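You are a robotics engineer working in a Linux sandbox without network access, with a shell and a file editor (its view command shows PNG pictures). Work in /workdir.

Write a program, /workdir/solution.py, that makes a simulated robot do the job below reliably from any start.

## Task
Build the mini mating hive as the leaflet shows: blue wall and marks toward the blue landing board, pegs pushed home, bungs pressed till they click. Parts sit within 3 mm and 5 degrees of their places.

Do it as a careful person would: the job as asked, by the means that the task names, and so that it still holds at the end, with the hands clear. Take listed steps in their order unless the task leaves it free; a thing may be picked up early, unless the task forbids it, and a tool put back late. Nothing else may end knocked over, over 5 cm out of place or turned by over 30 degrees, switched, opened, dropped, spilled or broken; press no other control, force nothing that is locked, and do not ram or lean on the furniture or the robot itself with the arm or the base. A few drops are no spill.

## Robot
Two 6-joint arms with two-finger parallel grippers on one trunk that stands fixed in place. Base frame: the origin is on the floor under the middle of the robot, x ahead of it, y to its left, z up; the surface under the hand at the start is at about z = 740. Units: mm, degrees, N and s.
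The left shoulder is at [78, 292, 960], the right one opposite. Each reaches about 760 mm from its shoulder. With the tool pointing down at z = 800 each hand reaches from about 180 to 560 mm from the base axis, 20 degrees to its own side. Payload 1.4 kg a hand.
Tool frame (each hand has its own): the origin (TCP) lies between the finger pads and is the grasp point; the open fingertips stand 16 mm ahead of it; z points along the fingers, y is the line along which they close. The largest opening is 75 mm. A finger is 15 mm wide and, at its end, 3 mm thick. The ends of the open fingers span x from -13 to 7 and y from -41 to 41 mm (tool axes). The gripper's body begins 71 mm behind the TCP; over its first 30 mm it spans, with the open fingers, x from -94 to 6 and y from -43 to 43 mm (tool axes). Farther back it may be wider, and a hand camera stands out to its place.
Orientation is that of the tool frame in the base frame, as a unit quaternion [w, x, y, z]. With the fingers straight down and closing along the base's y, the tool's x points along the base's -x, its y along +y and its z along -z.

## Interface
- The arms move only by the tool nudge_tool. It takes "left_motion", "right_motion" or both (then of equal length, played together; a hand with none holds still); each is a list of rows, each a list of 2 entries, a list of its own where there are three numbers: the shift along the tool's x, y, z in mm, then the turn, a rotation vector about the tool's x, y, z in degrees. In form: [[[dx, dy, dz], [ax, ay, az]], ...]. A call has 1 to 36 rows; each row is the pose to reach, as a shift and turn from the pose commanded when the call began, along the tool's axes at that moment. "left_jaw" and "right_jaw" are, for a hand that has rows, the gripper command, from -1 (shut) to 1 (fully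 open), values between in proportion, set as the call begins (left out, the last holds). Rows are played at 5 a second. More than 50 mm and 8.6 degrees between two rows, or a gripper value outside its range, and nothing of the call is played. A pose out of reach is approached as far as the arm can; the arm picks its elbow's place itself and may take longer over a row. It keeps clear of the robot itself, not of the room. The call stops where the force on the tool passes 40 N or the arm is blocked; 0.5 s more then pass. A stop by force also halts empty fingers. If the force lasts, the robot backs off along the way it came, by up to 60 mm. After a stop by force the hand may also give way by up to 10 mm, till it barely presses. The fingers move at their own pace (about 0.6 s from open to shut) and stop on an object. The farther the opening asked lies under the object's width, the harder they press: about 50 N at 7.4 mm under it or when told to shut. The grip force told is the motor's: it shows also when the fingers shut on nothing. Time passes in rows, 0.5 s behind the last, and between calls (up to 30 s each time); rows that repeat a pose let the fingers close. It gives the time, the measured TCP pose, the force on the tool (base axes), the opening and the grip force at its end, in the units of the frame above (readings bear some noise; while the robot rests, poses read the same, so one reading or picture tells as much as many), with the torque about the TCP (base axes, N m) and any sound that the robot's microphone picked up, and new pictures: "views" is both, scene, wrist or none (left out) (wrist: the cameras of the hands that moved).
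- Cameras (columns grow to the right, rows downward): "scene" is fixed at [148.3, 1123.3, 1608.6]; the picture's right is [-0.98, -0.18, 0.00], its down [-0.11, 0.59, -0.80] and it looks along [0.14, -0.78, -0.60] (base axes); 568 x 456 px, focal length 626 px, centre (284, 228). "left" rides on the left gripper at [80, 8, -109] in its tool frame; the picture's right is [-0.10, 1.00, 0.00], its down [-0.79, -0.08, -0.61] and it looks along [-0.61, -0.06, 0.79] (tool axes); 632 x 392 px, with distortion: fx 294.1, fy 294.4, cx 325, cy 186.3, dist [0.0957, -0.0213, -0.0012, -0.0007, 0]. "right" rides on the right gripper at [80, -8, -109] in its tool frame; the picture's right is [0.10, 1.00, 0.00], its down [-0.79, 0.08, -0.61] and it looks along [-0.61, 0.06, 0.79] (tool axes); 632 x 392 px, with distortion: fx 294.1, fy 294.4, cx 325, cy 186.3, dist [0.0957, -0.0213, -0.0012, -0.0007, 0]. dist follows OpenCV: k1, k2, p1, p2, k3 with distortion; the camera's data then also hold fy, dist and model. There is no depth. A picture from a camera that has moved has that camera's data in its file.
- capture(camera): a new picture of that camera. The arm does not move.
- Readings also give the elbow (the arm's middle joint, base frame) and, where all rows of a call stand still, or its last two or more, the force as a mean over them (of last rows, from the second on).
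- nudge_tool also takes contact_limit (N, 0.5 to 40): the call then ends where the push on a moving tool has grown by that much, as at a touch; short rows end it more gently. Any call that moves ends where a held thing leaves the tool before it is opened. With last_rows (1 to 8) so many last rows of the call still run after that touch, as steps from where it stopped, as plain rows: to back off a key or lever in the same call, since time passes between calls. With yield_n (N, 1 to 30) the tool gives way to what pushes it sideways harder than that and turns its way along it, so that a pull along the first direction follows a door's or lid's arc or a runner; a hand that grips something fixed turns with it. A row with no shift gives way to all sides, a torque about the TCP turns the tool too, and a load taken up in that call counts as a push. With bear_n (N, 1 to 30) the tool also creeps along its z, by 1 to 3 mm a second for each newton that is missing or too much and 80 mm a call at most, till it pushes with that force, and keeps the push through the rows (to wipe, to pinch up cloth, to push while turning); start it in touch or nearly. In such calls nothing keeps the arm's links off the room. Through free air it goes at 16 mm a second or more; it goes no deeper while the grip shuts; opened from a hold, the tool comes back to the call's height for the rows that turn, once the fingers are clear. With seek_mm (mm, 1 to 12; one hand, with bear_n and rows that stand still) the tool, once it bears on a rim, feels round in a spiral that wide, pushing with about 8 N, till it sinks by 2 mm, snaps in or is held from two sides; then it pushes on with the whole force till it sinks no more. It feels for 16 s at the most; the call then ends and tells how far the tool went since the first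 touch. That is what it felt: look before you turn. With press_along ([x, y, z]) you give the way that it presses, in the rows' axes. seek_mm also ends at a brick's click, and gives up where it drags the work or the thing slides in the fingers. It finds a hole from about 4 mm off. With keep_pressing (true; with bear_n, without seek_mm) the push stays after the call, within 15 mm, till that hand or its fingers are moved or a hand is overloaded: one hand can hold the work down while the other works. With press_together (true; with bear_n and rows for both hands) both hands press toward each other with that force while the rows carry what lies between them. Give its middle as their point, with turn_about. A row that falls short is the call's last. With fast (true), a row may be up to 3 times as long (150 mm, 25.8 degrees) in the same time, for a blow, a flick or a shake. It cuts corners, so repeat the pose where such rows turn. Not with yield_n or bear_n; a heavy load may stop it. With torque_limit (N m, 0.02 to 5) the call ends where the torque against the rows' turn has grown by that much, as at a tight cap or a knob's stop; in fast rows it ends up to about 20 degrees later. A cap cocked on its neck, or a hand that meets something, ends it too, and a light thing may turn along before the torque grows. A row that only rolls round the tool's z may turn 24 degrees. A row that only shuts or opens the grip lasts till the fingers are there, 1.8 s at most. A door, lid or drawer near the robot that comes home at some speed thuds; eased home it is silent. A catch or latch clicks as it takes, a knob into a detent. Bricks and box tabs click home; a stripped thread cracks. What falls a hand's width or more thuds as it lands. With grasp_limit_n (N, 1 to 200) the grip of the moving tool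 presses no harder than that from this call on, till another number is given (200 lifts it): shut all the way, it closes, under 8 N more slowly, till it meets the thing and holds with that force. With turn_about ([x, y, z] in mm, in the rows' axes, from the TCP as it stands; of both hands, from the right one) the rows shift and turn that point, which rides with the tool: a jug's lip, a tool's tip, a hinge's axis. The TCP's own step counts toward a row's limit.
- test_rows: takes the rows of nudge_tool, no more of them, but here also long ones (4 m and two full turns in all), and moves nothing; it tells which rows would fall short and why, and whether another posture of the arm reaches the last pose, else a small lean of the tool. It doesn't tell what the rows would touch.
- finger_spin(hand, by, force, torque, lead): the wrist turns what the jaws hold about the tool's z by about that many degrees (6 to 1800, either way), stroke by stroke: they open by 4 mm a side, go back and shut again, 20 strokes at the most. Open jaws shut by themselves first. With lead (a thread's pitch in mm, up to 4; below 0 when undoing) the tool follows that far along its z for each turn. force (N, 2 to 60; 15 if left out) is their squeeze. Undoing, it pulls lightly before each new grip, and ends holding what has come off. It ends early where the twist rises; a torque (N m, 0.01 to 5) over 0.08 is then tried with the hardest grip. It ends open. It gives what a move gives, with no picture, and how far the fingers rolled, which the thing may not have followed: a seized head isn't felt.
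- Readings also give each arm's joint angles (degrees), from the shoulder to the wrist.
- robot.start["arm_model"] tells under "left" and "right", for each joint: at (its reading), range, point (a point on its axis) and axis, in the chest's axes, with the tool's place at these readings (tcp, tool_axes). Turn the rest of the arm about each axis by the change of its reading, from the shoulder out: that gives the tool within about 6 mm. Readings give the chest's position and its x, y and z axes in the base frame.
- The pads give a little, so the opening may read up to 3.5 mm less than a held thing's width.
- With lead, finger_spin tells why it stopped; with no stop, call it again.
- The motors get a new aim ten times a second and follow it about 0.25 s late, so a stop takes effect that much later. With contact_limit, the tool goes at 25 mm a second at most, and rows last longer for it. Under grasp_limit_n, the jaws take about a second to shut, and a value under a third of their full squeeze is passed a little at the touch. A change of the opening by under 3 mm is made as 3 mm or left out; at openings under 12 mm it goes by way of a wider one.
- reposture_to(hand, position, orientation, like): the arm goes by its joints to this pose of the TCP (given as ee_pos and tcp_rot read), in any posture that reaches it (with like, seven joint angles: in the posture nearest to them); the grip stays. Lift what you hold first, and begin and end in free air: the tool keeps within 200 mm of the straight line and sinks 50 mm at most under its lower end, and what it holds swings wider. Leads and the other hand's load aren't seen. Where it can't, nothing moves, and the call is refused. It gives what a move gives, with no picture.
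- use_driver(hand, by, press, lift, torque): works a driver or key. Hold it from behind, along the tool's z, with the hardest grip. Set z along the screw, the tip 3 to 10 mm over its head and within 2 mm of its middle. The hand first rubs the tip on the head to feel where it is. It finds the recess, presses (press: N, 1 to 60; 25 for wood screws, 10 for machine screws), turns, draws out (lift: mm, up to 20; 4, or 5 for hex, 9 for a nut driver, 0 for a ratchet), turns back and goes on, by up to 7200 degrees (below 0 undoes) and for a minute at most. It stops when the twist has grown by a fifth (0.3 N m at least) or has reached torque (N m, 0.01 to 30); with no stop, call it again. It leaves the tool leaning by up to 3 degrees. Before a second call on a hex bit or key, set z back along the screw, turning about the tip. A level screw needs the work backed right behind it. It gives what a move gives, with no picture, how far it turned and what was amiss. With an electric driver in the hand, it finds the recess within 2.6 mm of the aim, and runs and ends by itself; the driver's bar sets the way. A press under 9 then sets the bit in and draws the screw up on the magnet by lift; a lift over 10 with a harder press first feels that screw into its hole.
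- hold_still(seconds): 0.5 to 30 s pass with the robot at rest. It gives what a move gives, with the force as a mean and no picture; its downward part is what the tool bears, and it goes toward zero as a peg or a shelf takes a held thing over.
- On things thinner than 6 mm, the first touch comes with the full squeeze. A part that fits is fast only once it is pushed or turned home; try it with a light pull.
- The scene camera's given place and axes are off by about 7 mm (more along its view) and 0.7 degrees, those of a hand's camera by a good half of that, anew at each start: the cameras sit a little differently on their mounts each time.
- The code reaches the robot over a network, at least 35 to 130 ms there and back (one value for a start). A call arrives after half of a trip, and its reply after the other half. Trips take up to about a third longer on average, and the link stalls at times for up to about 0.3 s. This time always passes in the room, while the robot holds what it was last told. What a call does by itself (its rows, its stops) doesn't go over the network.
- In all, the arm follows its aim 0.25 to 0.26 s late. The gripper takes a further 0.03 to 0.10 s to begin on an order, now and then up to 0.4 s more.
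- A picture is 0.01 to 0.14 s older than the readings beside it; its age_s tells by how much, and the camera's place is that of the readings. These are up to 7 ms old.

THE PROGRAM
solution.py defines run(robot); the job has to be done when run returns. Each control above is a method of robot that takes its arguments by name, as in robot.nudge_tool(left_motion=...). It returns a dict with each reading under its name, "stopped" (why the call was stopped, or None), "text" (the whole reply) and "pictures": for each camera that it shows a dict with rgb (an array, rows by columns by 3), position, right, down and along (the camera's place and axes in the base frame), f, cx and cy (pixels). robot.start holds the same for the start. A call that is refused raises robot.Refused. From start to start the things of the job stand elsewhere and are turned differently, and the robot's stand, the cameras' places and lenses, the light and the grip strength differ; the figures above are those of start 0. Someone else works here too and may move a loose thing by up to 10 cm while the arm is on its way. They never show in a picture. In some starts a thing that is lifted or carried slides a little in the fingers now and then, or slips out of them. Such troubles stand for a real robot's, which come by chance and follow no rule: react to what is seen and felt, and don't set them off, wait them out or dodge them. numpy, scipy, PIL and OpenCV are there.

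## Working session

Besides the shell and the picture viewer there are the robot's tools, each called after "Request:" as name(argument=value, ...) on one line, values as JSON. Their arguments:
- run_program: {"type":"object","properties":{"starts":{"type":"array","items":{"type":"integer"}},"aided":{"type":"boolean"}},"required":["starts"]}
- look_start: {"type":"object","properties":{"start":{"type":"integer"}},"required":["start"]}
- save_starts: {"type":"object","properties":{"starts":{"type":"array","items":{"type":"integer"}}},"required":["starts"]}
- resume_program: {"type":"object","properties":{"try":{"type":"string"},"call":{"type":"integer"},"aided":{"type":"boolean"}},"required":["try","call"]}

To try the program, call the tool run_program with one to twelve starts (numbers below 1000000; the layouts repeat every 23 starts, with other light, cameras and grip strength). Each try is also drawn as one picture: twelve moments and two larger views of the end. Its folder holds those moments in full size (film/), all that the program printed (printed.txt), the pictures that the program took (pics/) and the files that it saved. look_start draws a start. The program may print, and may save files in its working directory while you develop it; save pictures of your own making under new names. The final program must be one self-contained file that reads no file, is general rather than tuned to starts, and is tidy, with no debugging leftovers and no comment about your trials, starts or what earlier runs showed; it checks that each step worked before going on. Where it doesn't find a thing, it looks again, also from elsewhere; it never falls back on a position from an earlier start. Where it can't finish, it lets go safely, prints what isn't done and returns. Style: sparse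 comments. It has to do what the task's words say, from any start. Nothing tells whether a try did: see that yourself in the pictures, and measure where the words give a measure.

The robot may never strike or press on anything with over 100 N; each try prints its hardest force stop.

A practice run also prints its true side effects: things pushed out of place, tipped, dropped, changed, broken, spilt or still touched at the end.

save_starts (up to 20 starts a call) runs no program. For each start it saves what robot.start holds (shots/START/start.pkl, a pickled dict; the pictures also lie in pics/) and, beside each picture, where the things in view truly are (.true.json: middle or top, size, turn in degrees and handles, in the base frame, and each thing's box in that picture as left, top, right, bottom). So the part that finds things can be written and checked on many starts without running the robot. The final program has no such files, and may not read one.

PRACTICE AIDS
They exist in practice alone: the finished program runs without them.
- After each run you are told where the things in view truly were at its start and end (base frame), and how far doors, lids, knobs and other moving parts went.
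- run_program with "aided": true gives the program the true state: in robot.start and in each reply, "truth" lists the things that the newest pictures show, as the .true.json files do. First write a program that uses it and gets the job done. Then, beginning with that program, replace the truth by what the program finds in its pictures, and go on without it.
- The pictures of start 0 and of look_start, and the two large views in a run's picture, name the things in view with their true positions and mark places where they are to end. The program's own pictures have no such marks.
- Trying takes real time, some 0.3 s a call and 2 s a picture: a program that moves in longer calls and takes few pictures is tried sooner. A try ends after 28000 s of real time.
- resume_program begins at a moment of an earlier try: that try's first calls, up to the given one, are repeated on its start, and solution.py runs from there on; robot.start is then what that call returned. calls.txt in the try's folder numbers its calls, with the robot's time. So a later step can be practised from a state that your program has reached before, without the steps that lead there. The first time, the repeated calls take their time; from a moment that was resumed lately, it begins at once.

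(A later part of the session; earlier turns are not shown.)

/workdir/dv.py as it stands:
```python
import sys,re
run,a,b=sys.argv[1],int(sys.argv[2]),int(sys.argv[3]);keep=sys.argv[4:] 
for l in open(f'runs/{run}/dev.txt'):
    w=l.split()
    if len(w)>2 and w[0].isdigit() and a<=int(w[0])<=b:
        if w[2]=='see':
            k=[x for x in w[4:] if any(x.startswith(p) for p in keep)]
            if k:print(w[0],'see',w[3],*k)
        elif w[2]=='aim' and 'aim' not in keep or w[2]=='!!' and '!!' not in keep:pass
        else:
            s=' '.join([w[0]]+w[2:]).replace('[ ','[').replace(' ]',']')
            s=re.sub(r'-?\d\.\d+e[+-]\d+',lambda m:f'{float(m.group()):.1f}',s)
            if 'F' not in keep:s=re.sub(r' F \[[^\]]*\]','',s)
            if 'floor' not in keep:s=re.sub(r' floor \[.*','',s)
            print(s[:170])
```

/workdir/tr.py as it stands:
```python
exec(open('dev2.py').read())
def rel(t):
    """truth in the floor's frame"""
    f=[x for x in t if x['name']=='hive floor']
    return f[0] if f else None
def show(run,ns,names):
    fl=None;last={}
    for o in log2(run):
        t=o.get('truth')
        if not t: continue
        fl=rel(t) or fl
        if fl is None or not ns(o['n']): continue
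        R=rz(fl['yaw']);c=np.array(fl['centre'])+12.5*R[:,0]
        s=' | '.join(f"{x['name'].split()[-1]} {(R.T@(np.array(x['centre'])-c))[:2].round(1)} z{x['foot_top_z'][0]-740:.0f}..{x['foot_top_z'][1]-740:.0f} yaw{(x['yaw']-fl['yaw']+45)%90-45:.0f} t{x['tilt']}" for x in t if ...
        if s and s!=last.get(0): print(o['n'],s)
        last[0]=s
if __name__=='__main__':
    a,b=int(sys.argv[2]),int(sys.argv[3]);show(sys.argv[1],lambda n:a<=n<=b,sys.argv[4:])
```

```bash
cd /workdir && cat src/l_job.py src/m_main.py
```

```text
# ---------------------------------------------------------------- the job

class Builder(Site):
    def __init__(self, robot):
        super().__init__(robot)
        self.unfilled, self.seated, self.tried = list(SEATS), {}, collections.defaultdict(list)
        self.attempts, self.least_purchase, self.clicked = 0, 0, False

    def holder(self, part):
        return next((hand for hand in self.hands if hand.load is part), None)

    def confirm(self, part, eyes, doubt=DOUBTFUL):
        share = self.look(eyes, *[base for base in self.bases if base is part.parent], part, doubt=doubt)[part]
        if share < part.least:
            raise Mislaid(part)
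        return share

    def roomy_opening(self, hand, T, width):
        """How wide the fingers can open round something, at a pose and on the way from it."""
        other, Ts = self.other(hand), np.array([T @ backed(distance) for distance in (0, 15, 30, HOVER)] * 2)
        obstacles = joined([self.obstacles(), other.boxes(other.q)])
        for play in (22, 17, 13):
            if clearance(hand_boxes(Ts, np.repeat([width + play, width + 1.7 * play], 4)), obstacles).min() > .3:
                return min(width + play, 75)
        return width + FINGER_PLAY

    def reach(self, hand, aim, opening, part, eyes):
        """Brings the fingers to a part; aim gives the tool's pose as the part is now thought to lie."""
        def miss(distance):
            return untwist(inv(aim() @ backed(distance)) @ hand.T)

        self.travel(hand, aim() @ backed(HOVER), opening, hand.angles_for(np.array([aim(), pose(60 * UP) @ aim()])))
        (self.floor if part.parent is self.floor else part).shake(1)
        self.confirm(part, eyes)
        self.tried[part].append(inv(part.T) @ aim())
        for attempt in range(3):
            hand.glide(aim() @ backed(31), free=not attempt)
            part.shake(.3 + attempt)
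            self.confirm(part, eyes)
            for _ in range(2):
                if norm(miss(31)[:2]) > 2.2:
                    hand.glide(aim() @ backed(31))
            for _ in range(3):
                hand.glide(aim())
                off = miss(0)
                say("   at grasp", off.round(1), opening)  #dev
                if norm(off[:3]) < 1.7 and norm(off[3:]) < 1.5 or off[2] < -5:
                    break
            if norm(off[:3]) < 3.5:
                return
        hand.glide(aim() @ backed(HOVER), free=False)
        raise Mislaid(part)

    def grasp(self, hand, part, grasp):
        """Closes a hand on a part that lies somewhere or is held by the other hand. Tells whether it has the expected width."""
        def aim():
            return part.T @ grasp.pose @ skewing(grasp.skew)

        giver = self.holder(part)
        low = not giver and np.ptp(apply(part.T, part.shape.vertices)[:, 2]) < 60
        self.reach(hand, aim, self.roomy_opening(hand, aim(), skewed_width(grasp.width, grasp.skew)), part, [hand, giver] if giver else [hand])
        hand.set_jaw(0, grasp_limit_n=10 if any(grasp.skew) and not low else 200)
        say("   width", hand.opening, grasp.width, hand.reply[hand.name + "_gripper_force"])  #dev
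        expected = -4.5 < hand.opening - grasp.width < 3.5 + norm(grasp.skew) / 3
        if hand.empty or not (expected or low and part in self.small_parts):
            self.release(hand, max(grasp.width, hand.opening))
            raise Mislaid(part)
        if giver:
            giver.carry(None)
        hand.carry(part, grasp.width if expected else hand.opening + 1)
        self.attempts, self.least_purchase = 0, min(purchase(part.shape, grasp.pose) / 2.5, 9) * expected
        in_tool = untwist(inv(aim()) @ hand.T) * [1, 0, 1, 0, 1, 0]
        part.reset(hand.T @ inv(grasp.pose @ twist(in_tool)), [.8, .3, .8, .8, 1.2, .6], hand, hand.T)
        if giver:
            self.release(giver, giver.width)
        return expected

    def release(self, hand, width):
        with contextlib.suppress(Trouble):
            hand.relax()
        hand.set_jaw(self.roomy_opening(hand, hand.T, width), grasp_limit_n=200)
        hand.glide(hand.T @ backed(HOVER))

    def lift(self, hand, swing=np.zeros(3)):
        """Takes a held part up till it is clear. Where the arm is too short for that, it tips the part about its foot."""
        part, axis = hand.load, unit(np.cross(UP, (hand.origin - hand.T)[:3, 3]))
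        corners = apply(part.T, part.shape.vertices)
        foot = np.r_[corners[:, :2].mean(0), corners[:, 2].min()]
        for angle in (0, 1.5, 3, 5, 8, 12):
            motion = pose(foot + swing, rot(angle * axis)) @ pose(-foot)
            T = pose(way_out(part.shape, motion @ part.T, UP, self.obstacles(part))) @ motion @ hand.T
            if hand.angles_for(T)[2] > Q_MIN[2] + 2:
                if angle: say("   tipped", angle)  #dev
                return hand.glide(T, free=False)

    def pick(self, hand, part, grasp):
        """A part that swings square in the fingers is lifted so that its foot rises straight out of its rack."""
        rack, heights = part.parent, apply(part.T, part.shape.vertices)[:, 2]
        expected = self.grasp(hand, part, grasp)
        before, after = (apply(hand.T @ inv(grasp.pose @ skewing(skew)), part.shape.vertices) for skew in (grasp.skew, SQUARE))
        drift = (before - after)[heights < heights.min() + 3, :2].mean(0) * bool(rack or part in self.small_parts)
        self.lift(hand, np.r_[drift, before[:, 2].min() - after[:, 2].min()])
        if any(grasp.skew):
            hand.set_jaw(0, grasp_limit_n=200)
            say("   width", hand.opening)  #dev
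        if rack:
            rack.shake(1.5)
        part.loosen(SLIP * 2 + np.r_[0, 0, 0, abs(grasp.skew[0]) / 8, norm(grasp.skew) / 6, abs(grasp.skew[1]) / 8], hand.T)
        if not expected:
            self.review_load(hand)
        self.check_load(hand, [hand])
        if clearance(placed(part.T[None], part.shape.blocks), self.obstacles(part))[0] < 6:
            self.lift(hand)

    def check_load(self, hand, eyes):
        """Looks how the part sits in the fingers, and whether the hive is still in its place. Tells whether the part showed."""
        part = hand.load
        part.shake(.5)
        shares = self.look(eyes, self.floor, part)
        say("   in hand", untwist(part.local).round(1))  #dev
        if hand.empty:
            raise Mislaid(part)
        if shares[self.floor] < self.floor.least - .1:
            raise Mislaid(self.floor)
        shown = not shares[part] < part.least or self.review_load(hand) or shares[part] > .2
        if purchase(part.shape, inv(part.local)) < self.least_purchase:
            self.attempts, self.least_purchase = 2, 0
            raise Trouble(f"the {part.name} is slipping")
        return shown

    def review_load(self, hand):
        """Looks from the side for a part that has shifted in the fingers."""
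        part, last = hand.load, hand.load.T
        views = self.photograph(hand) + self.look_round(part, 0, 0)
        slips = [hand.T @ pose([0, 0, z], ry(a)) @ part.local for a in range(-40, 41, 8) for z in (0, 7)]
        before = self.world.snapshot()
        found = self.search(part, views, [pose(last[2, 3] * UP, last[:3, :3])], apply(last, part.shape.centre), likely=slips)
        found = found and clearance(placed(part.T[None], part.shape.blocks), hand_boxes(hand.T, hand.opening))[0] < 3
        if found:
            part.attach(hand)
            part.least = FAINT if max(difference(part.shape, last, part.T)) < 3 else LIKELY
            say("  slipped by", np.round(difference(part.shape, last, part.T), 1))  #dev
        else:
            self.world.restore(before)
            part.shake(3)
        self.certainty[part] = 1
        return found

    def post_watcher(self, hand, part, poses):
        """Takes the other hand to where it sees the part at the first of these poses and is clear of all of them."""
        other, tools = self.other(hand), poses @ inv(part.local)
        q = hand.angles_for(np.concatenate([tools, tools @ backed(HOVER)]))
        boxes = hand.boxes(np.vstack([q[np.isfinite(q).all(1)], hand.q]))
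        hive = [self.floor] + [body for body in self.seated if body.name in SIDES + ENDS + ("lid",)]
        scenery = [(part.shape, poses[0])] + [(body.shape, body.T) for body in hive] + [(hand.shape, tools[0])] + self.scenery(part, *hive)
        _, T = self.lookout([other], scenery, [(tools[0] @ hand.mount())[:3, 3]], [(boxes[0].reshape(-1, 4, 4), boxes[1].reshape(-1, 3))], backdrop=len(hive))
        if T is None:
            self.park(other)
            return [hand]
        self.travel(other, T)
        return [other, hand]

    def seat_frame(self, seat):
        return self.floor.T @ pose(self.host_offset(seat)) @ seat.pose

    def pinch_home(self, peg, seat):
        """Pushes a peg home by squeezing its head toward the tongue that it goes through."""
        width = 5 - apply(inv(self.seat_frame(seat)) @ peg.T, peg.shape.vertices)[:, 0].min()
        poses = np.array([pose([5 - width / 2, 0, 7.3 + 6 * abs(np.sin(tilt * RAD))], rz(turn) @ ry(tilt) @ DOWN) @ backed(16)
                          for turn in (90, -90) for tilt in range(-45, 46, 15)])
        costs = np.array([hold_costs(hand, self.seat_frame(seat)[None], poses, np.full(len(poses), width), lifting(0), self.obstacles(peg))[0] + 3 * poses[:, 2, 2]
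                          for hand in self.hands])
        if not np.isfinite(costs.min()):
            raise Trouble("the peg cannot be reached")
        hand, chosen = self.hands[costs.min(1).argmin()], poses[costs.min(0).argmin()]
        self.reach(hand, lambda: self.seat_frame(seat) @ chosen, width + 13, peg, [hand])
        hand.set_jaw(0, grasp_limit_n=200)
        hand.set_jaw(0)
        span = hand.opening
        say("   pinched", round(width, 1), span)  #dev
        peg.reset(self.seat_frame(seat) @ pose([min(20 - span, 0), 0, 0]), [1, 1, 1, 1, 1, 1.5], self.floor)
        self.release(hand, span)
        self.confirm(peg, [hand])
        if not 17.5 < span < 21.3:
            raise Trouble("the peg is not home")

    def host_offset(self, seat):
        """How far the parts that a seat fits into stand off their own places, at its mouth."""
        mouth = seat.pose[:3, 3] + max(seat.gates, default=0) * seat.way
        shifts = [apply(part.local @ inv(home), mouth) - mouth for part, home in self.seated.items() if part.name in seat.hosts]
        return np.mean(shifts, 0) * [1, 1, 0] if shifts else np.zeros(3)

    def is_at(self, part, seat, allowance=0.):
        """Whether a part is at its seat; with an allowance, whether it has got that close on its way in."""
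        off = difference(part.shape, seat.pose, inv(self.floor.T) @ part.T, seat.way, allowance)
        if off[0] < 30: say(" deviation", np.round(off, 1), untwist(inv(self.floor.T @ seat.pose) @ part.T).round(1), allowance)  #dev
        return np.less(off, (4.5, 14) if allowance else (2.5, 4)).all()

    def secure(self, part, seat):
        """Tells whether a part is home. A peg that is part way in is pushed home first."""
        if part.name == "peg" and self.is_at(part, seat, 21):
            self.pinch_home(part, seat)
            return True
        if part.name == "bung":
            return self.clicked and self.is_at(part, seat, 3)
        return self.is_at(part, seat)

    def strokes(self, part):
        """Ways to draw or push a lying part with shut fingers: (tool pose, shift, whether it bears on top, cost). Those off its middle turn it."""
        points, normals, _ = surface_points(part.shape)
        middle = apply(part.T, part.shape.weight_centre)
        for point, normal in [*zip(apply(part.T, points), normals @ part.T[:3, :3].T)] * 8:
            on_top = normal[2] > .7
            shift = 50 * (rz(rng.uniform(0, 360))[0] if on_top else unit(-normal * [1, 1, 0]))
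            tip = point + normal * (2.5 if on_top else 11)
            tip[2] = max(tip[2], TABLE_Z + 2)
            useless = normal[2] < -.4 or cv2.pointPolygonTest(self.outline.astype(np.float32), (middle + shift)[:2], True) < 40
            cost = norm(abs(middle + shift)[:2] - [350, 200]) / 25 - min(abs(np.cross(tip - middle, shift)[2]) / 900, 3) + 2 * on_top + rng.uniform(0, 2)
            yield pose(tip, facing(rng.uniform(-180, 180), rng.choice([0, 20]))) @ backed(16), pose(shift), on_top, np.inf if useless else cost

    def shove(self, part):
        """Shifts a part that cannot be grasped as it lies."""
        (tools, shifts, on_top, costs), others = map(np.array, zip(*self.strokes(part))), self.obstacles(part)
        costs[clearance(placed(pose(4 * UP) @ shifts @ part.T, part.shape.blocks), others, 1) < 0] = np.inf
        costs = np.array([costs + sum(hold_costs(hand, np.eye(4)[None], Ts, np.full(len(Ts), -FINGER_PLAY), lifting(20), obstacles)[0]
                                      for Ts, obstacles in ((tools, self.obstacles()), (shifts @ tools, others))) for hand in self.hands])
        hand, k = self.hands[costs.min(1).argmin()], costs.min(0).argmin()
        say("  shove", part.name, hand.name, on_top[k], shifts[k, :2, 3].round(), costs.min().round(1))  #dev
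        if costs.min() < np.inf:
            self.travel(hand, tools[k] @ backed(HOVER), 0)
            hand.glide(tools[k])
            press = hand.give(hand.link, [0, 0, 16], -5 * UP) * on_top[k]
            hand.drive(hand.line(hand.link, pose(-3 * UP * on_top[k]) @ shifts[k] @ tools[k]), extra=press)
            hand.glide(hand.T @ backed(HOVER), free=False)
            part.reset(shifts[k] @ part.T, LOOSE)

    def advance(self, part, seat, aside=False):
        """Takes a part one stage toward its seat, or out of the way. One that would not go in is looked at, then grasped anew."""
        hand = self.holder(part)
        if hand and self.attempts == 1:
            self.review_load(hand)
        planner = Planner(self, part, seat, self.unfilled)
        if not hand:
            move = planner.first_move(aside)
            if not move.kind:
                just_seen, self.certainty[part] = self.certainty[part] == 1, 0
                if just_seen and not part.parent:
                    self.shove(part)
                raise Trouble(f"the {part.name} cannot be grasped")
            hand = move.details
            say(" pick", part.name, hand.name, move.kind, round(move.cost, 1), "lean", "%d,%d" % move.grasp.skew, "w", move.grasp.width, untwist(move.grasp.pose).round())  #dev
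            self.pick(hand, part, move.grasp)
        move = planner.next_move(hand, aside or self.attempts == 2)
        say(" move", part.name, hand.name, move.kind, round(move.cost, 1))  #dev
        self.attempts = (self.attempts + 1) % 3
        if move.kind == "seat":
            drop, turn = move.details
            Fitting(self, hand, self.floor, seat._replace(pose=seat.pose @ turn)).run(drop)
        elif move.kind == "lay":
            Fitting(self, hand, self.room, Seat("table", move.details)).run()
        elif move.kind == "pass":
            self.travel(hand, move.details[0])
            self.grasp(self.other(hand), part, move.details[1])
        else:
            raise Trouble(f"there is no place for the {part.name}")

    def fallen(self, part):
        """The pose straight below at which a part meets something."""
        falls = np.array([pose(-height * UP) @ part.T for height in range(0, 400, 3)])
        return falls[np.argmax(clearance(placed(falls, part.shape.blocks), self.obstacles(part)) < 0)]

    def recover(self, trouble):
        """Lifts what is still held clear, and looks for what has gone astray."""
        say(" TROUBLE", repr(trouble))  #dev
        lost = [trouble.part] if isinstance(trouble, Mislaid) else []
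        for hand, part in [(hand, hand.load) for hand in self.hands if hand.load]:
            hand.set_jaw(0, grasp_limit_n=200)
            if hand.empty:
                hand.carry(None)
                part.reset(self.fallen(part), LOOSE)
                self.certainty[part], lost = 0, [body for body in lost if body is not part]
                say(" DROPPED", part.name)  #dev
            else:
                self.lift(hand)
        for body in lost:
            if self.holder(body):
                self.review_load(self.holder(body))
            else:
                self.certainty[body] = 0

    def refresh(self, body):
        if self.certainty[body] < (.78 if body in self.small_parts else .68) and not self.holder(body):
            self.certainty[body] = 0
            self.find(body)
            if self.certainty[body] < .6:
                self.find(body)
            self.certainty[body] = 1

    def persist(self, part, done, stage):
        """Repeats a stage with a part until it is done, getting over what goes wrong on the way."""
        trouble = reason = None
        for _ in range(16):
            try:
                if trouble:
                    self.recover(trouble)
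                trouble = None
                self.refresh(self.floor)
                self.refresh(part)
                if not self.holder(part) and done():
                    return
                stage()
            except SETBACKS as new:
                if not isinstance(new, Trouble): say("CRASH", traceback.format_exc())  #dev
                self.world.recall()
                trouble = reason = new
        raise Trouble(f"{reason or 'it does not stay in its place'}")

    def lies_on_something(self, part):
        """Whether a part touches the floor or a part that is needed before it."""
        order = [seat.name for seat in SEATS]
        others = [placed(body.T, body.shape.blocks) for body in self.named(*order[:order.index(part.name)]) + [self.floor] if body.known]
        return clearance(placed(part.T[None], part.shape.blocks), joined(others))[0] < 4

    def gets_hemmed_in(self, part, seat):
        planner = Planner(self, part, seat, self.unfilled)
        now, later = (min(planner.pick_costs(hand, part.T, obstacles)[0].min() for hand in self.hands) for obstacles in (planner.obstacles, planner.at_seat))
        beside = clearance(placed(part.T[None], part.shape.blocks), placed(self.floor.T, self.floor.shape.blocks), 99)[0] < 90
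        return later > min(now + 3, 8 if beside else np.inf)

    def clear_site(self):
        """Moves small parts that lie on the hive's floor or on other parts, or that the walls would put out of reach."""
        for part in self.small_parts[::-1]:
            seat, lay = next(s for s in SEATS if s.name == part.name), part.T
            if self.lies_on_something(part) or self.gets_hemmed_in(part, seat) and Planner(self, part, seat, self.unfilled).first_move(True).kind:
                say("aside", part.name)  #dev
                try:
                    self.persist(part, lambda: gap(lay, part.T)[0] > 25 and not self.lies_on_something(part), lambda: self.advance(part, seat, True))
                except Trouble:
                    if self.holder(part):
                        raise

    def fill(self, seat):
        """Of like parts it takes the nearest one."""
        part = min((part for part in self.named(seat.name) if part not in self.seated), key=lambda part: norm(part.T[:2, 3]))
        self.tried.clear()
        self.clicked = False
        self.persist(part, lambda: self.secure(part, seat), lambda: self.advance(part, seat))
        part.attach(self.floor)
        self.seated[part] = nearest_turn(part.shape, seat.pose, part.local)
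        self.unfilled.pop(0)

    def stand_clear(self):
        """Lays down what is still held and takes the hands away."""
        for hand in self.hands:
            part = hand.load
            if part:
                with contextlib.suppress(Trouble):
                    seat = next(s for s in self.unfilled if s.name == part.name)
                    self.persist(part, lambda: True, lambda: self.advance(part, seat, True))
        for hand in [hand for hand in self.hands if hand.load]:
            with contextlib.suppress(Trouble):
                hand.glide(self.fallen(hand.load) @ inv(hand.load.local), free=False)
            with contextlib.suppress(Trouble):
                hand.carry(None)
                self.release(hand, hand.width)
        for hand in self.hands * 2:
            with contextlib.suppress(Trouble):
                self.park(hand)


def run(robot):
    builder = Builder(robot)
    try:
        builder.survey()
        builder.clear_site()
        while builder.unfilled:
            builder.fill(builder.unfilled[0])
    except (*SETBACKS, robot.Refused) as reason:
        print(f"Stopped: {reason}. Not fitted: {', '.join(seat.name for seat in builder.unfilled)}.")
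    else:
        print("The hive is built.")
    finally:
        builder.stand_clear()
```

```bash
cd /workdir && python3 dv.py 027_start43 87 150 scr floor F 2>&1 | cut -c1-200 | head -150
```

```text
87 CHECKPOINT 0 cpu 83 rss 287
87 pick screen left seat 4.4 lean 8,0 w 7.6 [4. -0. 24. -180. 0. 0.]
89 see l scr:84/231
91 see l scr:83/160
92 at grasp [-0.3 -0. -0.6 -0.2 -0.1 -0.] 31.92334290637976
93 width 7.2 7.6 60.6
95 width 6.8
96 see l scr:83/216
96 in hand [-3.1 0.1 23.8 179.7 -0.2 0.7]
96 move screen left seat 0.0
97 q left [30. 37. 100. 44. 86. -64.]
99 see rl scr:69/320
99 in hand [-3.1 0.1 23.5 179.8 -0.2 0.5]
101 see rl scr:75/221
101 in hand [-3.0 0.1 23.5 179.8 -0.2 0.5]
101 line 18.1 [1.9 -2.6 13.9] [-3.5 -2.4 0.] F [0.7, 0.5, 1.9] floor [397.5 127.]
103 see rl scr:75/214
103 in hand [-3.1 0.1 23.6 179.8 -0.2 0.6]
103 line 16.8 [3.1 -0.9 12.6] [-3. -2.8 -0.] F [2.4, -0.6, 0.6] floor [397.5 126.9]
104 land 10.9 [1.2 -4.1 6.5] [-3.9 -2.3 0.] F [0.1, 0.5, -0.3] floor [397.5 126.9]
105 sweep [-1. -0.] 0.6 7.6 [-1.2 -5.6 3.6] [-4.2 -1.6 0.1] F [-0.2, -0.1, 3.1] floor [397.5 126.9]
106 sweep [-1. -0.] 0.6 7.4 [-1.4 -5.9 3.4] [-4.3 -1.6 0.1] F [-1.4, -0.1, 4.5] floor [397.5 126.9]
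107 sweep [-1. -0.] 1.1 7.5 [-1.4 -6. 3.5] [-4.3 -1.6 -0.] F [-0.9, -1.1, 3.6] floor [397.5 126.9]
108 sweep [-1. -0.] 1.6 7.4 [-1.7 -5.9 3.5] [-4.3 -1.5 0.] F [-0.2, -1.6, 3.7] floor [397.5 126.9]
109 sweep [-1. -0.] 2.1 6.4 [-3.7 -6.8 3.] [-4.4 -0.8 -0.] F [-1.5, -0.9, 4.0] floor [397.5 126.9]
110 sweep [0. 1.] 0.6 6.2 [-3.2 -5.7 2.8] [-4.2 -0.9 -0.] F [-1.5, -0.2, 4.6] floor [397.5 126.9]
111 sweep [0. 1.] 1.1 5.9 [-3.3 -5.2 2.6] [-4.1 -0.9 -0.] F [-2.6, -0.4, 4.7] floor [397.5 126.9]
112 sweep [0. 1.] 1.6 5.5 [-3.5 -4.2 2.5] [-3.9 -0.8 -0.] F [-4.0, 1.1, 4.0] floor [397.5 126.9]
113 sweep [0. 1.] 2.1 5.3 [-3.5 -2.3 2.6] [-3.4 -0.7 -0.] F [-1.9, -0.3, 5.8] floor [397.5 126.9]
114 sweep [0. 1.] 2.1 5.1 [-3.7 -1.5 2.6] [-3.2 -0.6 -0.] F [-2.2, -0.2, 4.9] floor [397.5 126.9]
115 pushed 1.5 4.6 [-2.9 -1.2 4.] [-0.9 -0. 0.] F [3.3, -2.0, 2.5] floor [397.5 126.9]
116 pushed -1.5 4.7 [-1.9 -1.4 4.] [-0.5 0.5 0.1] F [3.0, 1.7, 8.7] floor [397.5 126.9]
117 pushed -3 4.6 [-1.2 -1.8 3.9] [-0.5 0.4 0.2] F [1.7, 2.6, 7.0] floor [397.5 126.9]
117 ENTER screen 5 try 0 no 4.6 [-1.2 -1.8 3.9] [-0.5 0.4 0.2] F [1.7, 2.6, 7.0] floor [397.5 126.9]
118 PECK screen [0. 0.] no 4.4 [-1.4 -1.5 3.8] [-0.4 0.4 -0.1] F [2.1, -1.1, 8.2] floor [397.5 126.9]
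119 PECK screen [-0.4 0.4] no 4.1 [-0.8 -1.9 3.7] [-0.6 0.1 0.1] F [1.7, 0.8, 6.9] floor [397.5 126.9]
120 PECK screen [0.1 -0.8] no 4.8 [-0.2 -2.4 4.5] [-0.3 0.1 0.1] F [1.1, 0.6, 7.5] floor [397.5 126.9]
121 PECK screen [0.6 0.8] no 4.6 [1.4 1.4 4.4] [0.3 0. 0.] F [0.1, 1.1, 6.5] floor [397.5 126.9]
124 see rl scr:66/306
124 in hand [-3.2 0.1 23.7 179.9 -0.1 0.9]
124 line 16.6 [2.9 -2.9 12.3] [-3.5 -2.5 -0.1] F [-5.2, 1.2, 0.3] floor [397.4 127.]
126 see rl scr:68/225
126 in hand [-3.2 0.1 23.8 179.9 -0.2 1.0]
126 line 16.4 [3.7 -1.2 12.1] [-3.2 -2.7 -0.1] F [4.1, -2.7, -2.0] floor [397.4 127.1]
127 land 11.1 [1.9 -4.6 6.6] [-4.1 -2.2 -0.1] F [-2.8, 1.8, 0.0] floor [397.4 127.1]
128 sweep [-1. -0.] 0.6 9.7 [0.8 -5.5 5.3] [-4.3 -2. -0.1] F [-2.6, 0.5, 4.2] floor [397.4 127.1]
129 sweep [-1. -0.] 1.1 9.4 [0.4 -5.4 5.2] [-4.3 -1.8 -0.1] F [-1.4, -0.7, 4.1] floor [397.4 127.1]
130 sweep [-1. -0.] 1.6 9.3 [-0.3 -5.3 5.3] [-4.3 -1.6 -0.1] F [-0.1, -0.4, 5.0] floor [397.4 127.1]
131 sweep [-1. -0.] 2.1 6.0 [-5.1 -8.6 2.7] [-5. -0.3 -0.1] F [-0.8, -2.2, 1.8] floor [397.4 127.1]
132 sweep [0. 1.] 0.6 5.2 [-4.7 -6. 2.2] [-4.4 -0.3 -0.1] F [-1.7, 0.0, 3.3] floor [397.4 127.1]
133 sweep [0. 1.] 0.6 5.1 [-4.7 -5.9 2.2] [-4.3 -0.3 -0.] F [-0.9, -1.1, 3.8] floor [397.4 127.1]
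134 sweep [0. 1.] 1.1 4.8 [-4.8 -5.3 2.] [-4.2 -0.3 -0.1] F [-2.8, 0.3, 4.0] floor [397.4 127.1]
135 sweep [0. 1.] 1.6 4.2 [-5. -4.4 1.6] [-4. -0.2 -0.1] F [-3.1, 0.9, 4.1] floor [397.4 127.1]
136 sweep [0. 1.] 2.1 4.1 [-5.1 -3.1 1.8] [-3.7 -0.1 -0.2] F [-0.9, -0.4, 7.0] floor [397.4 127.1]
137 sweep [0. 1.] 2.1 4.0 [-4.9 -2.7 1.7] [-3.6 -0.1 -0.2] F [-2.3, -0.1, 5.9] floor [397.4 127.1]
138 pushed 1.5 4.6 [-4.4 -2.6 3.8] [-1. 0.2 0.1] F [4.6, -1.7, 2.5] floor [397.4 127.1]
139 pushed -1.5 4.9 [-3.3 -2.9 4.] [-0.6 0.6 0.1] F [1.7, 1.7, 8.4] floor [397.4 127.1]
140 pushed -3 4.7 [-3. -3. 3.8] [-0.6 0.6 0.1] F [1.9, 2.3, 8.4] floor [397.4 127.1]
140 ENTER screen 5 try 1 no 4.7 [-3. -3. 3.8] [-0.6 0.6 0.1] F [1.9, 2.3, 8.4] floor [397.4 127.1]
141 PECK screen [-1.2 -0.2] no 4.2 [-2.3 -2.6 3.5] [-0.6 0.3 0.] F [1.3, 1.2, 6.0] floor [397.4 127.1]
142 PECK screen [1.1 -0.7] no 5.1 [-2.3 -3.6 4.1] [-0.5 0.7 -0.1] F [2.3, 1.1, 8.0] floor [397.4 127.1]
143 PECK screen [-0.4 1.4] no 4.7 [-2.5 -3.1 3.9] [-0.7 0.5 -0.1] F [-0.1, 1.3, 6.4] floor [397.4 127.1]
144 PECK screen [-0.7 -1.4] no 4.3 [-2.4 -3.2 3.7] [-0.4 0.4 -0.] F [1.1, 0.4, 7.0] floor [397.4 127.1]
147 see rl scr:64/286
147 in hand [-3.1 0.1 23.8 179.9 -0.2 1.2]
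147 line 17.3 [2.3 -4.1 12.7] [-4. -2.5 -0.] F [-3.7, 2.0, -0.2] floor [397.3 127.2]
149 see rl scr:71/225
149 in hand [-3.2 0. 23.8 180. -0.2 1.4]
149 line 15.7 [3.2 -2.1 11.1] [-3.4 -2.9 -0.1] F [4.6, -2.7, -2.4] floor [397.3 127.2]
150 land 11.0 [2.1 -4.7 6.2] [-4.1 -2.6 0.] F [-1.1, -0.1, -1.1] floor [397.3 127.2]
```

```bash
cd /workdir && cat src/k_fit.py
```

```text
# ---------------------------------------------------------------- fitting a held part

PRELOAD = 2.2


class Fitting:
    """Leads a held part to a seat on a base. A place is an offset from the seat in the base's axes; a dip lowers the +x and +y sides."""

    def __init__(self, site, hand, base, seat):
        self.site, self.hand, self.part, self.base, self.seat, self.eyes = site, hand, hand.load, base, seat, [hand]
        corners = self.part.shape.vertices
        heights = apply(seat.pose, corners)[:, 2]
        self.foot = corners[heights < heights.min() + 4.5]
        self.middle = (self.foot.min(0) + self.foot.max(0)) / 2

    def goal(self, place=np.zeros(3), dip=(0, 0)):
        pivot = pose(apply(self.seat.pose, self.middle))
        return self.base.T @ pose(place + self.site.host_offset(self.seat)) @ pivot @ pose(R=rot([-dip[1], dip[0], 0])) @ inv(pivot) @ self.seat.pose

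    def tool(self, *where):
        return self.goal(*where) @ inv(self.part.local)

    def places(self, points, T=None):
        return (apply(self.part.T if T is None else T, points) - apply(self.goal(), points)) @ self.base.T[:3, :3]

    def level(self):
        return self.places(self.foot)[:, 2].max()

    def contact(self):
        """The lowest point of the foot, in the tool's frame."""
        return apply(self.part.local, np.average(self.foot, 0, np.exp(-self.foot @ self.part.T[2, :3])))

    def report(self, word):  #dev
        say("   " + word, round(self.level(), 1), self.places(self.middle).round(1), rotvec(self.base.T[:3, :3].T @ self.part.T[:3, :3] @ self.seat.pose[:3, :3].T).round(1), "F", self.hand.reply[self.hand.name + "_wrist_force"], "floor", self.site.floor.T[:2, 3].round(1))  #dev

    def come_down(self, place, dip, points, beyond, in_sight=True):
        """Lines the part up just above a place. Gives the postures in which the shoulder alone takes it there and beyond."""
        hand = self.hand
        place = place - self.places(self.foot, self.goal(dip=dip))[:, 2].min() * UP
        hand.glide(self.tool(place + STANDOFF * UP, dip), free=self.level() > max(self.seat.gates, default=0) + 9 and place[2] >= max(self.seat.gates, default=0))
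        for _ in range(3):
            if in_sight and not self.site.check_load(hand, self.eyes):
                raise Mislaid(self.part)
            self.report("line")  #dev
            before = hand.link
            step = hand.aim(apply(self.part.local, points), apply(self.goal(place, dip), points), self.base.T[:3, :3].T,
                            np.r_[self.seat.slack, 1.5], hand.angles_for(self.tool(place, dip)), beyond)
            if abs(hand.link - before).max() < .15:
                break
        return hand.link + np.outer([.3, .65, 1, 1], step)

    def land(self, place, dip, points):
        self.hand.drive(self.come_down(place, dip, points, 5))
        for _ in range(3):
            self.report("land")  #dev
            if self.places(self.foot)[:, 2].min() < place[2] + .6:
                break
            self.hand.bear(self.contact(), -PRELOAD * UP)

    def sweep(self, way, end, caught=-np.inf):
        """Slides the landed part along a way until it is at the end, is held up or has dropped in."""
        pull, direction = .6, self.base.T[:3, :3] @ way
        for _ in range(8):
            before = self.places(self.middle) @ way
            if before > end or self.level() < caught or pull > 2.2:
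                break
            self.hand.bear(self.contact(), pull * direction - PRELOAD * UP, 3 * direction)
            self.report(f"sweep {way[:2]} {pull:.1f}")  #dev
            pull += .5 * (self.places(self.middle) @ way < before + 1.2)

    def choose_sweeps(self, hover):
        """The dip that the arm can hold, and the ways to sweep: the wrist should lift the part rather than dig it in, and the held side land first."""
        hand, seat, mouth = self.hand, self.seat, max(self.seat.gates, default=0) * UP
        q = hand.angles_for(self.tool(mouth))
        easy = [hand.rises(q, apply(self.part.local, self.middle), way) for way in self.base.T[:3, :2].T] if np.isfinite(q).all() else 1
        options, held_side = np.array(list(itertools.product((1, -1), repeat=2))), (seat.pose @ inv(self.part.local) - seat.pose)[1, 3]
        for dip in np.outer([1, .5, 0], seat.dip):
            tools = np.array([[self.tool(place, signs * dip) for place in (mouth, mouth + 15 * UP, hover)] for signs in options])
            costs = strain(hand.angles_for(tools)).max(1) + (options != easy) @ np.where(seat.shy, .4, .001) - options[:, 1] * held_side * dip[1] / 250
            if costs.min() < np.inf:
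                break
        best = options[costs.argmin()]
        return dip, (best, -best if costs[(options == -best).all(1)][0] < np.inf else best)

    def enter(self, gate, dip, choices):
        """Passes a gate: straight, by landing short of the opening and sliding across it, or by trying places round it."""
        hand, seat = self.hand, self.seat
        points, tilt = self.foot if gate == seat.gates[0] else self.part.shape.vertices, np.array([0, seat.tilt * (gate > 50)])
        snug, spread = any(seat.shy) and gate == seat.gates[-1], np.ptp(self.places(self.foot, self.goal(dip=tilt))[:, 2]) / 2
        deep, spiral = max(gate - 7, -2) - spread, (.6 * n ** .5 * np.array([np.cos(2.4 * n), np.sin(2.4 * n)]) * seat.slack for n in itertools.count())

        def inside():
            return self.level() < gate - seat.bite

        for attempt in range(6):
            shy = np.array(seat.shy) if snug else 2.5 * (np.argsort(np.argsort(seat.slack)) == attempt % 3 - 1)
            signs = choices[attempt // 3]
            if shy.any():
                self.land(np.r_[-signs * shy, gate], signs * dip * snug + tilt, points)
                for axis in np.flatnonzero(shy):
                    self.sweep(signs[axis] * np.eye(3)[axis], 2, gate - 3)
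                for push in (1.5, -1.5, -3):
                    hand.glide(self.tool(np.r_[push * signs * (shy > 0), deep], tilt), free=False)
                    self.report(f"pushed {push}")  #dev
                    if inside():
                        break
            else:
                arc = self.come_down(gate * UP, tilt, points, 1.5)
                hand.drive(np.vstack([arc, hand.line(arc[-1], self.tool(deep * UP, tilt))]))
            self.report(f"ENTER {self.part.name} {gate} try {attempt} {'ok' if inside() else 'no'}")  #dev
            for offset in itertools.islice(spiral, 4):
                if not inside():
                    rise = hand.line(hand.link, self.tool(np.r_[offset, gate + spread + 3], tilt))
                    hand.drive(np.vstack([rise, hand.line(rise[-1], self.tool(np.r_[offset, deep], tilt))]))
                    self.report(f"PECK {self.part.name} {offset.round(1)} {'ok' if inside() else 'no'}")  #dev
            if inside():
                return
            hand.glide(pose(3 * UP) @ hand.T, free=False)
        raise Trouble(f"the {self.part.name} does not go in")

    def follow_wall(self):
        """Sets a slide's lower edge against its wall, which then leads it into the guides."""
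        hand, (gate,), outward = self.hand, self.seat.gates, unit(np.multiply(self.seat.hover, [1, 1, 0]))
        for _ in range(4):
            for _ in range(3):
                hand.glide(self.tool((gate + 8) * UP - 2.5 * outward, 1.5 * outward[:2]), free=False)
                self.site.check_load(hand, self.eyes)
                self.report("wall")  #dev
                place = self.places(self.middle)
                if place @ outward < .3 and abs(place[1]) < 2:
                    break
            hand.glide(self.tool((gate - 12) * UP - 2 * outward, 1.5 * outward[:2]), free=False)
            self.site.check_load(hand, self.eyes)
            inside = self.level() < gate - 4 and self.places(self.middle) @ outward < 3
            self.report(f"ENTER {self.part.name} {'ok' if inside else 'no'}")  #dev
            if inside:
                return
            hand.glide(pose((gate + 8 - self.level()) * UP) @ hand.T, free=False)
        raise Trouble(f"the {self.part.name} does not go in")

    def lower(self, stop):
        hand, point = self.hand, apply(self.part.local, self.middle)
        if self.seat.name == "ladder":
            hand.drive(self.come_down(UP, (0, 0), self.foot, 0, in_sight=False))
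            self.report("set down")  #dev
            stop += 2
        for depth in (1.5, 5)[:1 + bool(self.seat.gates)]:
            if self.level() > stop + 1:
                hand.glide(self.tool((stop - depth) * UP), free=False)
                self.report("lowered")  #dev
        if self.seat.name == "bung":
            with contextlib.suppress(Trouble):
                hand.click_home(point)
            if not hand.clicked:
                raise Trouble("the bung does not click")
            return
        for force in (4, 8):
            if self.seat.gates and self.level() > stop + 1.5:
                hand.bear(point, -force * UP)
                self.report(f"pressed {force}")  #dev
        if self.seat.gates and self.level() > stop + self.seat.sink:
            raise Trouble(f"the {self.part.name} is stuck")

    def slide_in(self):
        """Lands a peg's tip just before its hole and slides it in as far as it goes easily."""
        inward, (gate,) = -self.seat.way, self.seat.gates
        try:
            for _ in range(4):
                self.land(-(gate + 2) * inward, 2 * inward, self.foot)
                self.sweep(inward, 4 - gate)
                for short in (11, 4):
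                    if self.places(self.middle) @ inward > 2 - gate:
                        self.hand.glide(self.tool(-short * inward - UP), free=False)
                        self.report("slid")  #dev
                self.report(f"ENTER peg {'ok' if self.places(self.middle) @ inward > 4.5 - gate else 'no'}")  #dev
                if self.places(self.middle) @ inward > 4.5 - gate:
                    return
                self.hand.glide(self.tool(-(gate + 3) * inward + .5 * UP), free=False)
        except Trouble:
            self.hand.glide(self.tool(-(gate + 3) * inward + .5 * UP), free=False)
            raise
        raise Trouble("the peg does not go in")

    def run(self, stop=0.):
        site, hand, part, base, seat = self.site, self.hand, self.part, self.base, self.seat
        shift = hover_shift(part.shape, base.T, seat, site.obstacles(part)) @ base.T[:3, :3]
        dip, sweeps = self.choose_sweeps(shift)
        hover = self.goal(shift, sweeps[0] * dip + [0, seat.tilt])
        site.travel(hand, hover @ inv(part.local))
        say("   q", hand.name, hand.link.round())  #dev
        part.shake(2)
        hand.clicked = False
        if seat.gates:
            base.shake(2)
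            first, halfway, last = (self.goal(height * seat.way, (0, seat.tilt * height / seat.gates[0])) for height in (seat.gates[0] + 3, seat.gates[0] / 2, stop))
            self.eyes = site.post_watcher(hand, part, np.array([first, hover, halfway, last]))
        site.check_load(hand, self.eyes)
        if not seat.way[2]:
            self.slide_in()
        elif "slide" in seat.name:
            self.follow_wall()
        else:
            for gate in seat.gates:
                self.enter(gate, dip, sweeps)
        if seat.way[2]:
            self.lower(stop)
        left_at = self.goal() if seat.way[2] else part.T
        site.clicked = hand.clicked
        hand.carry(None)
        part.reset(left_at, [1.2, 1.2, 1 + stop / 4, 1, 1, 1.5], base if seat.gates else None)
        site.release(hand, hand.width)
        base.shake(bool(seat.gates))
        if not site.confirm(part, self.eyes, LIKELY if seat.gates else DOUBTFUL) > 0:
            raise Mislaid(part)
```

```bash
cd /workdir && python3 tr.py 027_start43 96 125 screen floor 2>&1 | cut -c1-200 | head -60; python3 dv.py 027_start43 210 270 scr floor F 2>&1 | cut -c1-200 | head -90; grep -n -i -B1 -A14 'def screen\|"screen"' src/c_parts.py | head -120
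```

```text
96 floor [-12.5   0. ] z0..15 yaw0 t0 | screen [-124.5 -181. ] z21..49 yaw4 t7
97 floor [-12.5   0. ] z0..15 yaw0 t0 | screen [-25.5  -2. ] z24..53 yaw0 t4
98 floor [-12.5   0. ] z0..15 yaw0 t0 | screen [-24.5  -2. ] z24..53 yaw0 t5
100 floor [-12.5   0. ] z0..15 yaw0 t0 | screen [-21.5  -1. ] z21..49 yaw0 t4
101 floor [-12.5   0. ] z0..15 yaw0 t0 | screen [-22.5  -2. ] z20..48 yaw0 t4
102 floor [-12.5   0. ] z0..15 yaw0 t0 | screen [-20.5   0. ] z19..47 yaw0 t4
104 floor [-12.5   0. ] z0..15 yaw0 t0 | screen [-22.5  -3. ] z12..41 yaw0 t5
105 floor [-12.5   0. ] z0..15 yaw0 t0 | screen [-24.5  -4. ] z10..38 yaw0 t5
106 floor [-12.5   0. ] z0..15 yaw0 t0 | screen [-24.5  -5. ] z10..38 yaw0 t5
109 floor [-12.5   0. ] z0..15 yaw0 t0 | screen [-24.5  -5. ] z10..37 yaw0 t5
110 floor [-12.5   0. ] z0..15 yaw0 t0 | screen [-24.5  -5. ] z10..37 yaw0 t4
112 floor [-12.5   0. ] z0..15 yaw0 t0 | screen [-24.5  -4. ] z10..36 yaw0 t4
113 floor [-12.5   0. ] z0..15 yaw0 t0 | screen [-24.5  -2. ] z10..36 yaw0 t4
115 floor [-12.5   0. ] z0..15 yaw0 t0 | screen [-24.5  -2. ] z13..35 yaw0 t1
116 floor [-12.5   0. ] z0..15 yaw0 t0 | screen [-24.5  -2. ] z13..36 yaw0 t1
117 floor [-12.5   0. ] z0..15 yaw0 t0 | screen [-23.5  -2. ] z13..36 yaw0 t1
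119 floor [-12.5   0. ] z0..15 yaw0 t0 | screen [-22.5  -2. ] z13..35 yaw0 t1
120 floor [-12.5   0. ] z0..15 yaw0 t0 | screen [-22.5  -3. ] z15..35 yaw0 t0
121 floor [-12.5   0. ] z0..15 yaw0 t0 | screen [-20.5   1. ] z15..35 yaw0 t0
123 floor [-12.5   0. ] z0..15 yaw0 t0 | screen [-19.5  -2. ] z18..47 yaw0 t4
125 floor [-12.5   0. ] z0..15 yaw0 t0 | screen [-18.5  -1. ] z18..47 yaw0 t4
210 pushed 1.5 4.3 [3.6 -3.3 4.1] [0. -0.2 -0.2] F [-4.3, 0.9, 4.6] floor [397.1 127.2]
211 pushed -1.5 4.4 [-0. 0.6 4.2] [0.2 -0.1 -0.1] F [-5.9, 0.7, 4.8] floor [397.1 127.2]
212 pushed -3 4.3 [-0.1 0.7 3.9] [-0. -0.4 -0.1] F [-6.6, 0.9, 6.3] floor [397.1 127.2]
212 ENTER screen 5 try 5 no 4.3 [-0.1 0.7 3.9] [-0. -0.4 -0.1] F [-6.6, 0.9, 6.3] floor [397.1 127.2]
213 PECK screen [-1.7 -2.1] no 4.6 [-1. -3.1 4.4] [0.1 -0.1 -0.1] F [-0.3, 0.5, 5.1] floor [397.1 127.2]
214 PECK screen [2.7 0.4] no 4.3 [1.7 -1.4 4.2] [-0. -0.1 0.1] F [-2.1, 1.5, 6.1] floor [397.1 127.2]
215 PECK screen [-2.3 1.6] no 4.5 [-1.4 0.5 4.4] [-0.1 -0.1 0.1] F [-0.1, 0.2, 6.5] floor [397.1 127.2]
216 PECK screen [0.6 -2.8] no 4.5 [0.8 -2. 4.3] [0.3 -0. -0.2] F [-0.5, 2.1, 6.4] floor [397.1 127.2]
217 TROUBLE Trouble('the screen does not go in')
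224 search screen 0.63 True [393. 153. 776.] [1. -0. 89.]
224 slipped by [1.8 0.4]
224 move screen left seat 0.0
225 q left [30. 37. 100. 44. 87. -64.]
227 see rl scr:68/319
227 in hand [-3.2 -0.1 23.5 179.8 -0.2 2.2]
229 see rl scr:66/215
229 in hand [-3.4 -0.1 23.7 179.8 -0.1 2.1]
229 line 17.7 [3.8 -2.9 13.3] [-3.5 -2.6 -0.2] F [3.8, -2.4, -1.8] floor [396.9 132.5]
231 see rl scr:68/209
231 in hand [-3.4 -0.1 23.7 179.8 -0.1 2.0]
231 line 16.0 [3.3 -1.4 12.1] [-3. -2.4 -0.2] F [2.2, -1.8, -0.9] floor [396.9 132.5]
232 land 11.7 [2.1 -3.9 7.6] [-3.7 -2.1 -0.2] F [-0.3, -0.6, 0.2] floor [396.9 132.5]
233 sweep [-1. -0.] 0.6 8.2 [-0.7 -6.8 4.3] [-4.4 -1.4 -0.2] F [-1.2, -0.5, 1.4] floor [396.9 132.5]
234 sweep [-1. -0.] 0.6 7.0 [-1.3 -7.8 3.1] [-4.6 -1.2 -0.2] F [-1.2, -1.4, 3.5] floor [396.9 132.5]
235 sweep [-1. -0.] 1.1 6.8 [-1.6 -7.8 3.] [-4.6 -1.2 -0.2] F [-1.7, -1.5, 4.3] floor [396.9 132.5]
236 sweep [-1. -0.] 1.6 6.5 [-2.4 -7.9 2.9] [-4.6 -0.9 -0.1] F [-0.6, -1.5, 2.8] floor [396.9 132.5]
237 sweep [0. 1.] 0.6 6.3 [-2. -6.6 2.7] [-4.3 -1. -0.2] F [-1.9, -1.1, 3.9] floor [396.9 132.5]
238 sweep [0. 1.] 0.6 6.2 [-2. -6.4 2.7] [-4.3 -1. -0.2] F [-2.3, 0.7, 5.4] floor [396.9 132.5]
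239 sweep [0. 1.] 1.1 6.0 [-2. -5.9 2.6] [-4.2 -0.9 -0.1] F [-2.8, -0.1, 4.7] floor [396.9 132.5]
240 sweep [0. 1.] 1.6 5.7 [-2.2 -4.8 2.6] [-3.9 -0.8 -0.1] F [-2.0, -0.6, 4.1] floor [396.9 132.5]
241 sweep [0. 1.] 2.1 5.2 [-2.4 -3. 2.5] [-3.5 -0.7 -0.1] F [-3.1, -0.2, 4.9] floor [396.9 132.5]
242 sweep [0. 1.] 2.1 4.7 [-2.5 -2.1 2.2] [-3.3 -0.6 -0.1] F [-2.6, -0.1, 5.7] floor [396.9 132.5]
243 pushed 1.5 4.5 [-1.5 -0.9 3.8] [-0.9 -0.1 0.] F [4.0, -2.3, 0.8] floor [396.9 132.5]
244 pushed -1.5 4.3 [-0.6 -1.1 3.8] [-0.5 0.2 0.1] F [2.8, -0.4, 8.2] floor [396.9 132.5]
245 pushed -3 4.4 [-0. -1.1 3.8] [-0.3 0.5 0.2] F [3.5, 1.7, 7.9] floor [396.9 132.5]
245 ENTER screen 5 try 0 no 4.4 [-0. -1.1 3.8] [-0.3 0.5 0.2] F [3.5, 1.7, 7.9] floor [396.9 132.5]
246 PECK screen [0. 0.] no 3.6 [0. -2.4 3.3] [-0.4 0.1 0.] F [0.6, 0.6, 7.1] floor [396.9 132.5]
247 PECK screen [-0.4 0.4] no 3.6 [-0.2 -1.2 3.5] [-0.2 -0. 0.] F [0.4, 0.8, 8.1] floor [396.9 132.5]
248 PECK screen [0.1 -0.8] no 4.2 [1.1 0.1 3.8] [0.2 -0.4 -0.] F [0.8, 0.0, 7.4] floor [396.9 132.5]
249 PECK screen [0.6 0.8] no 4.0 [0.9 0.2 3.7] [0.1 -0.3 -0.] F [-1.4, 0.6, 5.6] floor [396.9 132.5]
252 see rl scr:67/263
252 in hand [-3.4 -0.0 23.6 179.8 -0.1 2.1]
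252 line 16.6 [0.8 -5.1 12.2] [-3.8 -2.3 0.] F [-4.9, 1.4, 0.2] floor [396.8 132.5]
254 see rl scr:69/202
254 in hand [-3.4 0.0 23.6 179.8 -0.1 2.1]
254 line 16.1 [2.9 -1.2 11.9] [-3. -2.7 0.] F [-0.9, -0.2, -0.9] floor [396.8 132.6]
255 land 11.5 [1.5 -3.6 7.2] [-3.7 -2.3 0.] F [0.6, 0.8, 0.3] floor [396.8 132.6]
256 sweep [-1. -0.] 0.6 7.6 [-1.9 -6.6 3.6] [-4.4 -1.4 0.1] F [-1.8, -0.2, 2.3] floor [396.8 132.6]
257 sweep [-1. -0.] 0.6 7.3 [-2. -6.8 3.4] [-4.5 -1.4 0.1] F [-0.4, -1.5, 5.6] floor [396.8 132.6]
258 sweep [0. 1.] 0.6 7.1 [-1.9 -5.8 3.2] [-4.2 -1.4 0.] F [-2.5, 0.5, 4.4] floor [396.8 132.6]
259 sweep [0. 1.] 1.1 7.0 [-2. -5.3 3.3] [-4.1 -1.4 0.] F [-2.4, -0.6, 4.1] floor [396.8 132.6]
260 sweep [0. 1.] 1.6 6.5 [-2.2 -4.3 3.1] [-3.9 -1.3 0.] F [-3.5, 1.3, 5.1] floor [396.8 132.6]
261 sweep [0. 1.] 2.1 6.2 [-2.3 -2.5 3.1] [-3.5 -1.2 0.] F [-2.5, 0.2, 4.2] floor [396.8 132.6]
262 sweep [0. 1.] 2.1 6.0 [-2.4 -1.5 3.] [-3.2 -1.1 0.] F [-3.1, 0.2, 5.9] floor [396.8 132.6]
263 pushed 1.5 4.2 [-1.9 -1.4 3.6] [-1. 0. 0.1] F [4.3, -2.4, 1.6] floor [396.8 132.6]
264 pushed -1.5 4.2 [-0.7 -1.5 3.6] [-0.6 0.3 -0.1] F [2.7, -0.1, 8.2] floor [396.8 132.6]
265 pushed -3 4.6 [-0.5 -1.7 3.9] [-0.5 0.5 -0.] F [3.6, 0.3, 8.9] floor [396.8 132.6]
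265 ENTER screen 5 try 1 no 4.6 [-0.5 -1.7 3.9] [-0.5 0.5 -0.] F [3.6, 0.3, 8.9] floor [396.8 132.6]
266 PECK screen [-1.2 -0.2] ok -0.1 [0.2 -0.8 -0.4] [0.1 -0.2 0.] F [-0.8, 1.5, 3.7] floor [396.8 132.6]
270 see rl scr:63/178
270 deviation [1. 0.6] [0.8 -0.5 -0.6 -0.3 0.8 180.] 0.0
270 DONE screen
270 CHECKPOINT 1 cpu 99 rss 287
270 pick long wall left seat 0.6 lean 0,0 w 5.0 [-0. 0. 101. 0. 180. 0.]
61-
62:def screen_shape():
63-    gaps = [rect(x - 1.35, x + 1.35, s * 8, s * 26) for x in (-39, 39) for s in (1, -1)]
64-    shape = Shape().prism("z", 0, 3.4, rect(-50, 50, -35, 35), STEEL, holes=gaps).block(-50, 50, -35, 35, 0, 3.4).grip("z")
65-    return shape.box(-25, 25, -3.8, 3.8, 3.4, 20, STEEL).grip("xy").done(HALF_TURN)
66-
67-
68-def cup_shape():
69-    shape = Shape().prism("z", 0, 97, rect(-40.2, 40.2, -18.8, 18.8), WHITE, holes=[rect(-38.3, 38.3, -16.6, 16.6)], top=rect(-40.7, 40.7, -19.1, 19.1))
70-    for s in (1, -1):
71-        shape.block(s * 38.4, s * 41, -19.5, 19.5, 0, 97).grip("x").block(-41, 41, s * 16.9, s * 19.5, 0, 97).grip("y")
72-    return shape.block(-41, 41, -19.5, 19.5, 0, 3.4).grip("y", -41, 41, -19.5, 19.5, 0, 97).done(HALF_TURN)
73-
74-
75-def ladder_shape():
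76-    return Shape().box(-36.1, 36.1, -15.1, 15.1, 0, 3.4, BLACK).grip("yz").box(-33.9, 33.9, -2, 2, 3.4, 99, BLACK).grip("y").done(HALF_TURN)
```

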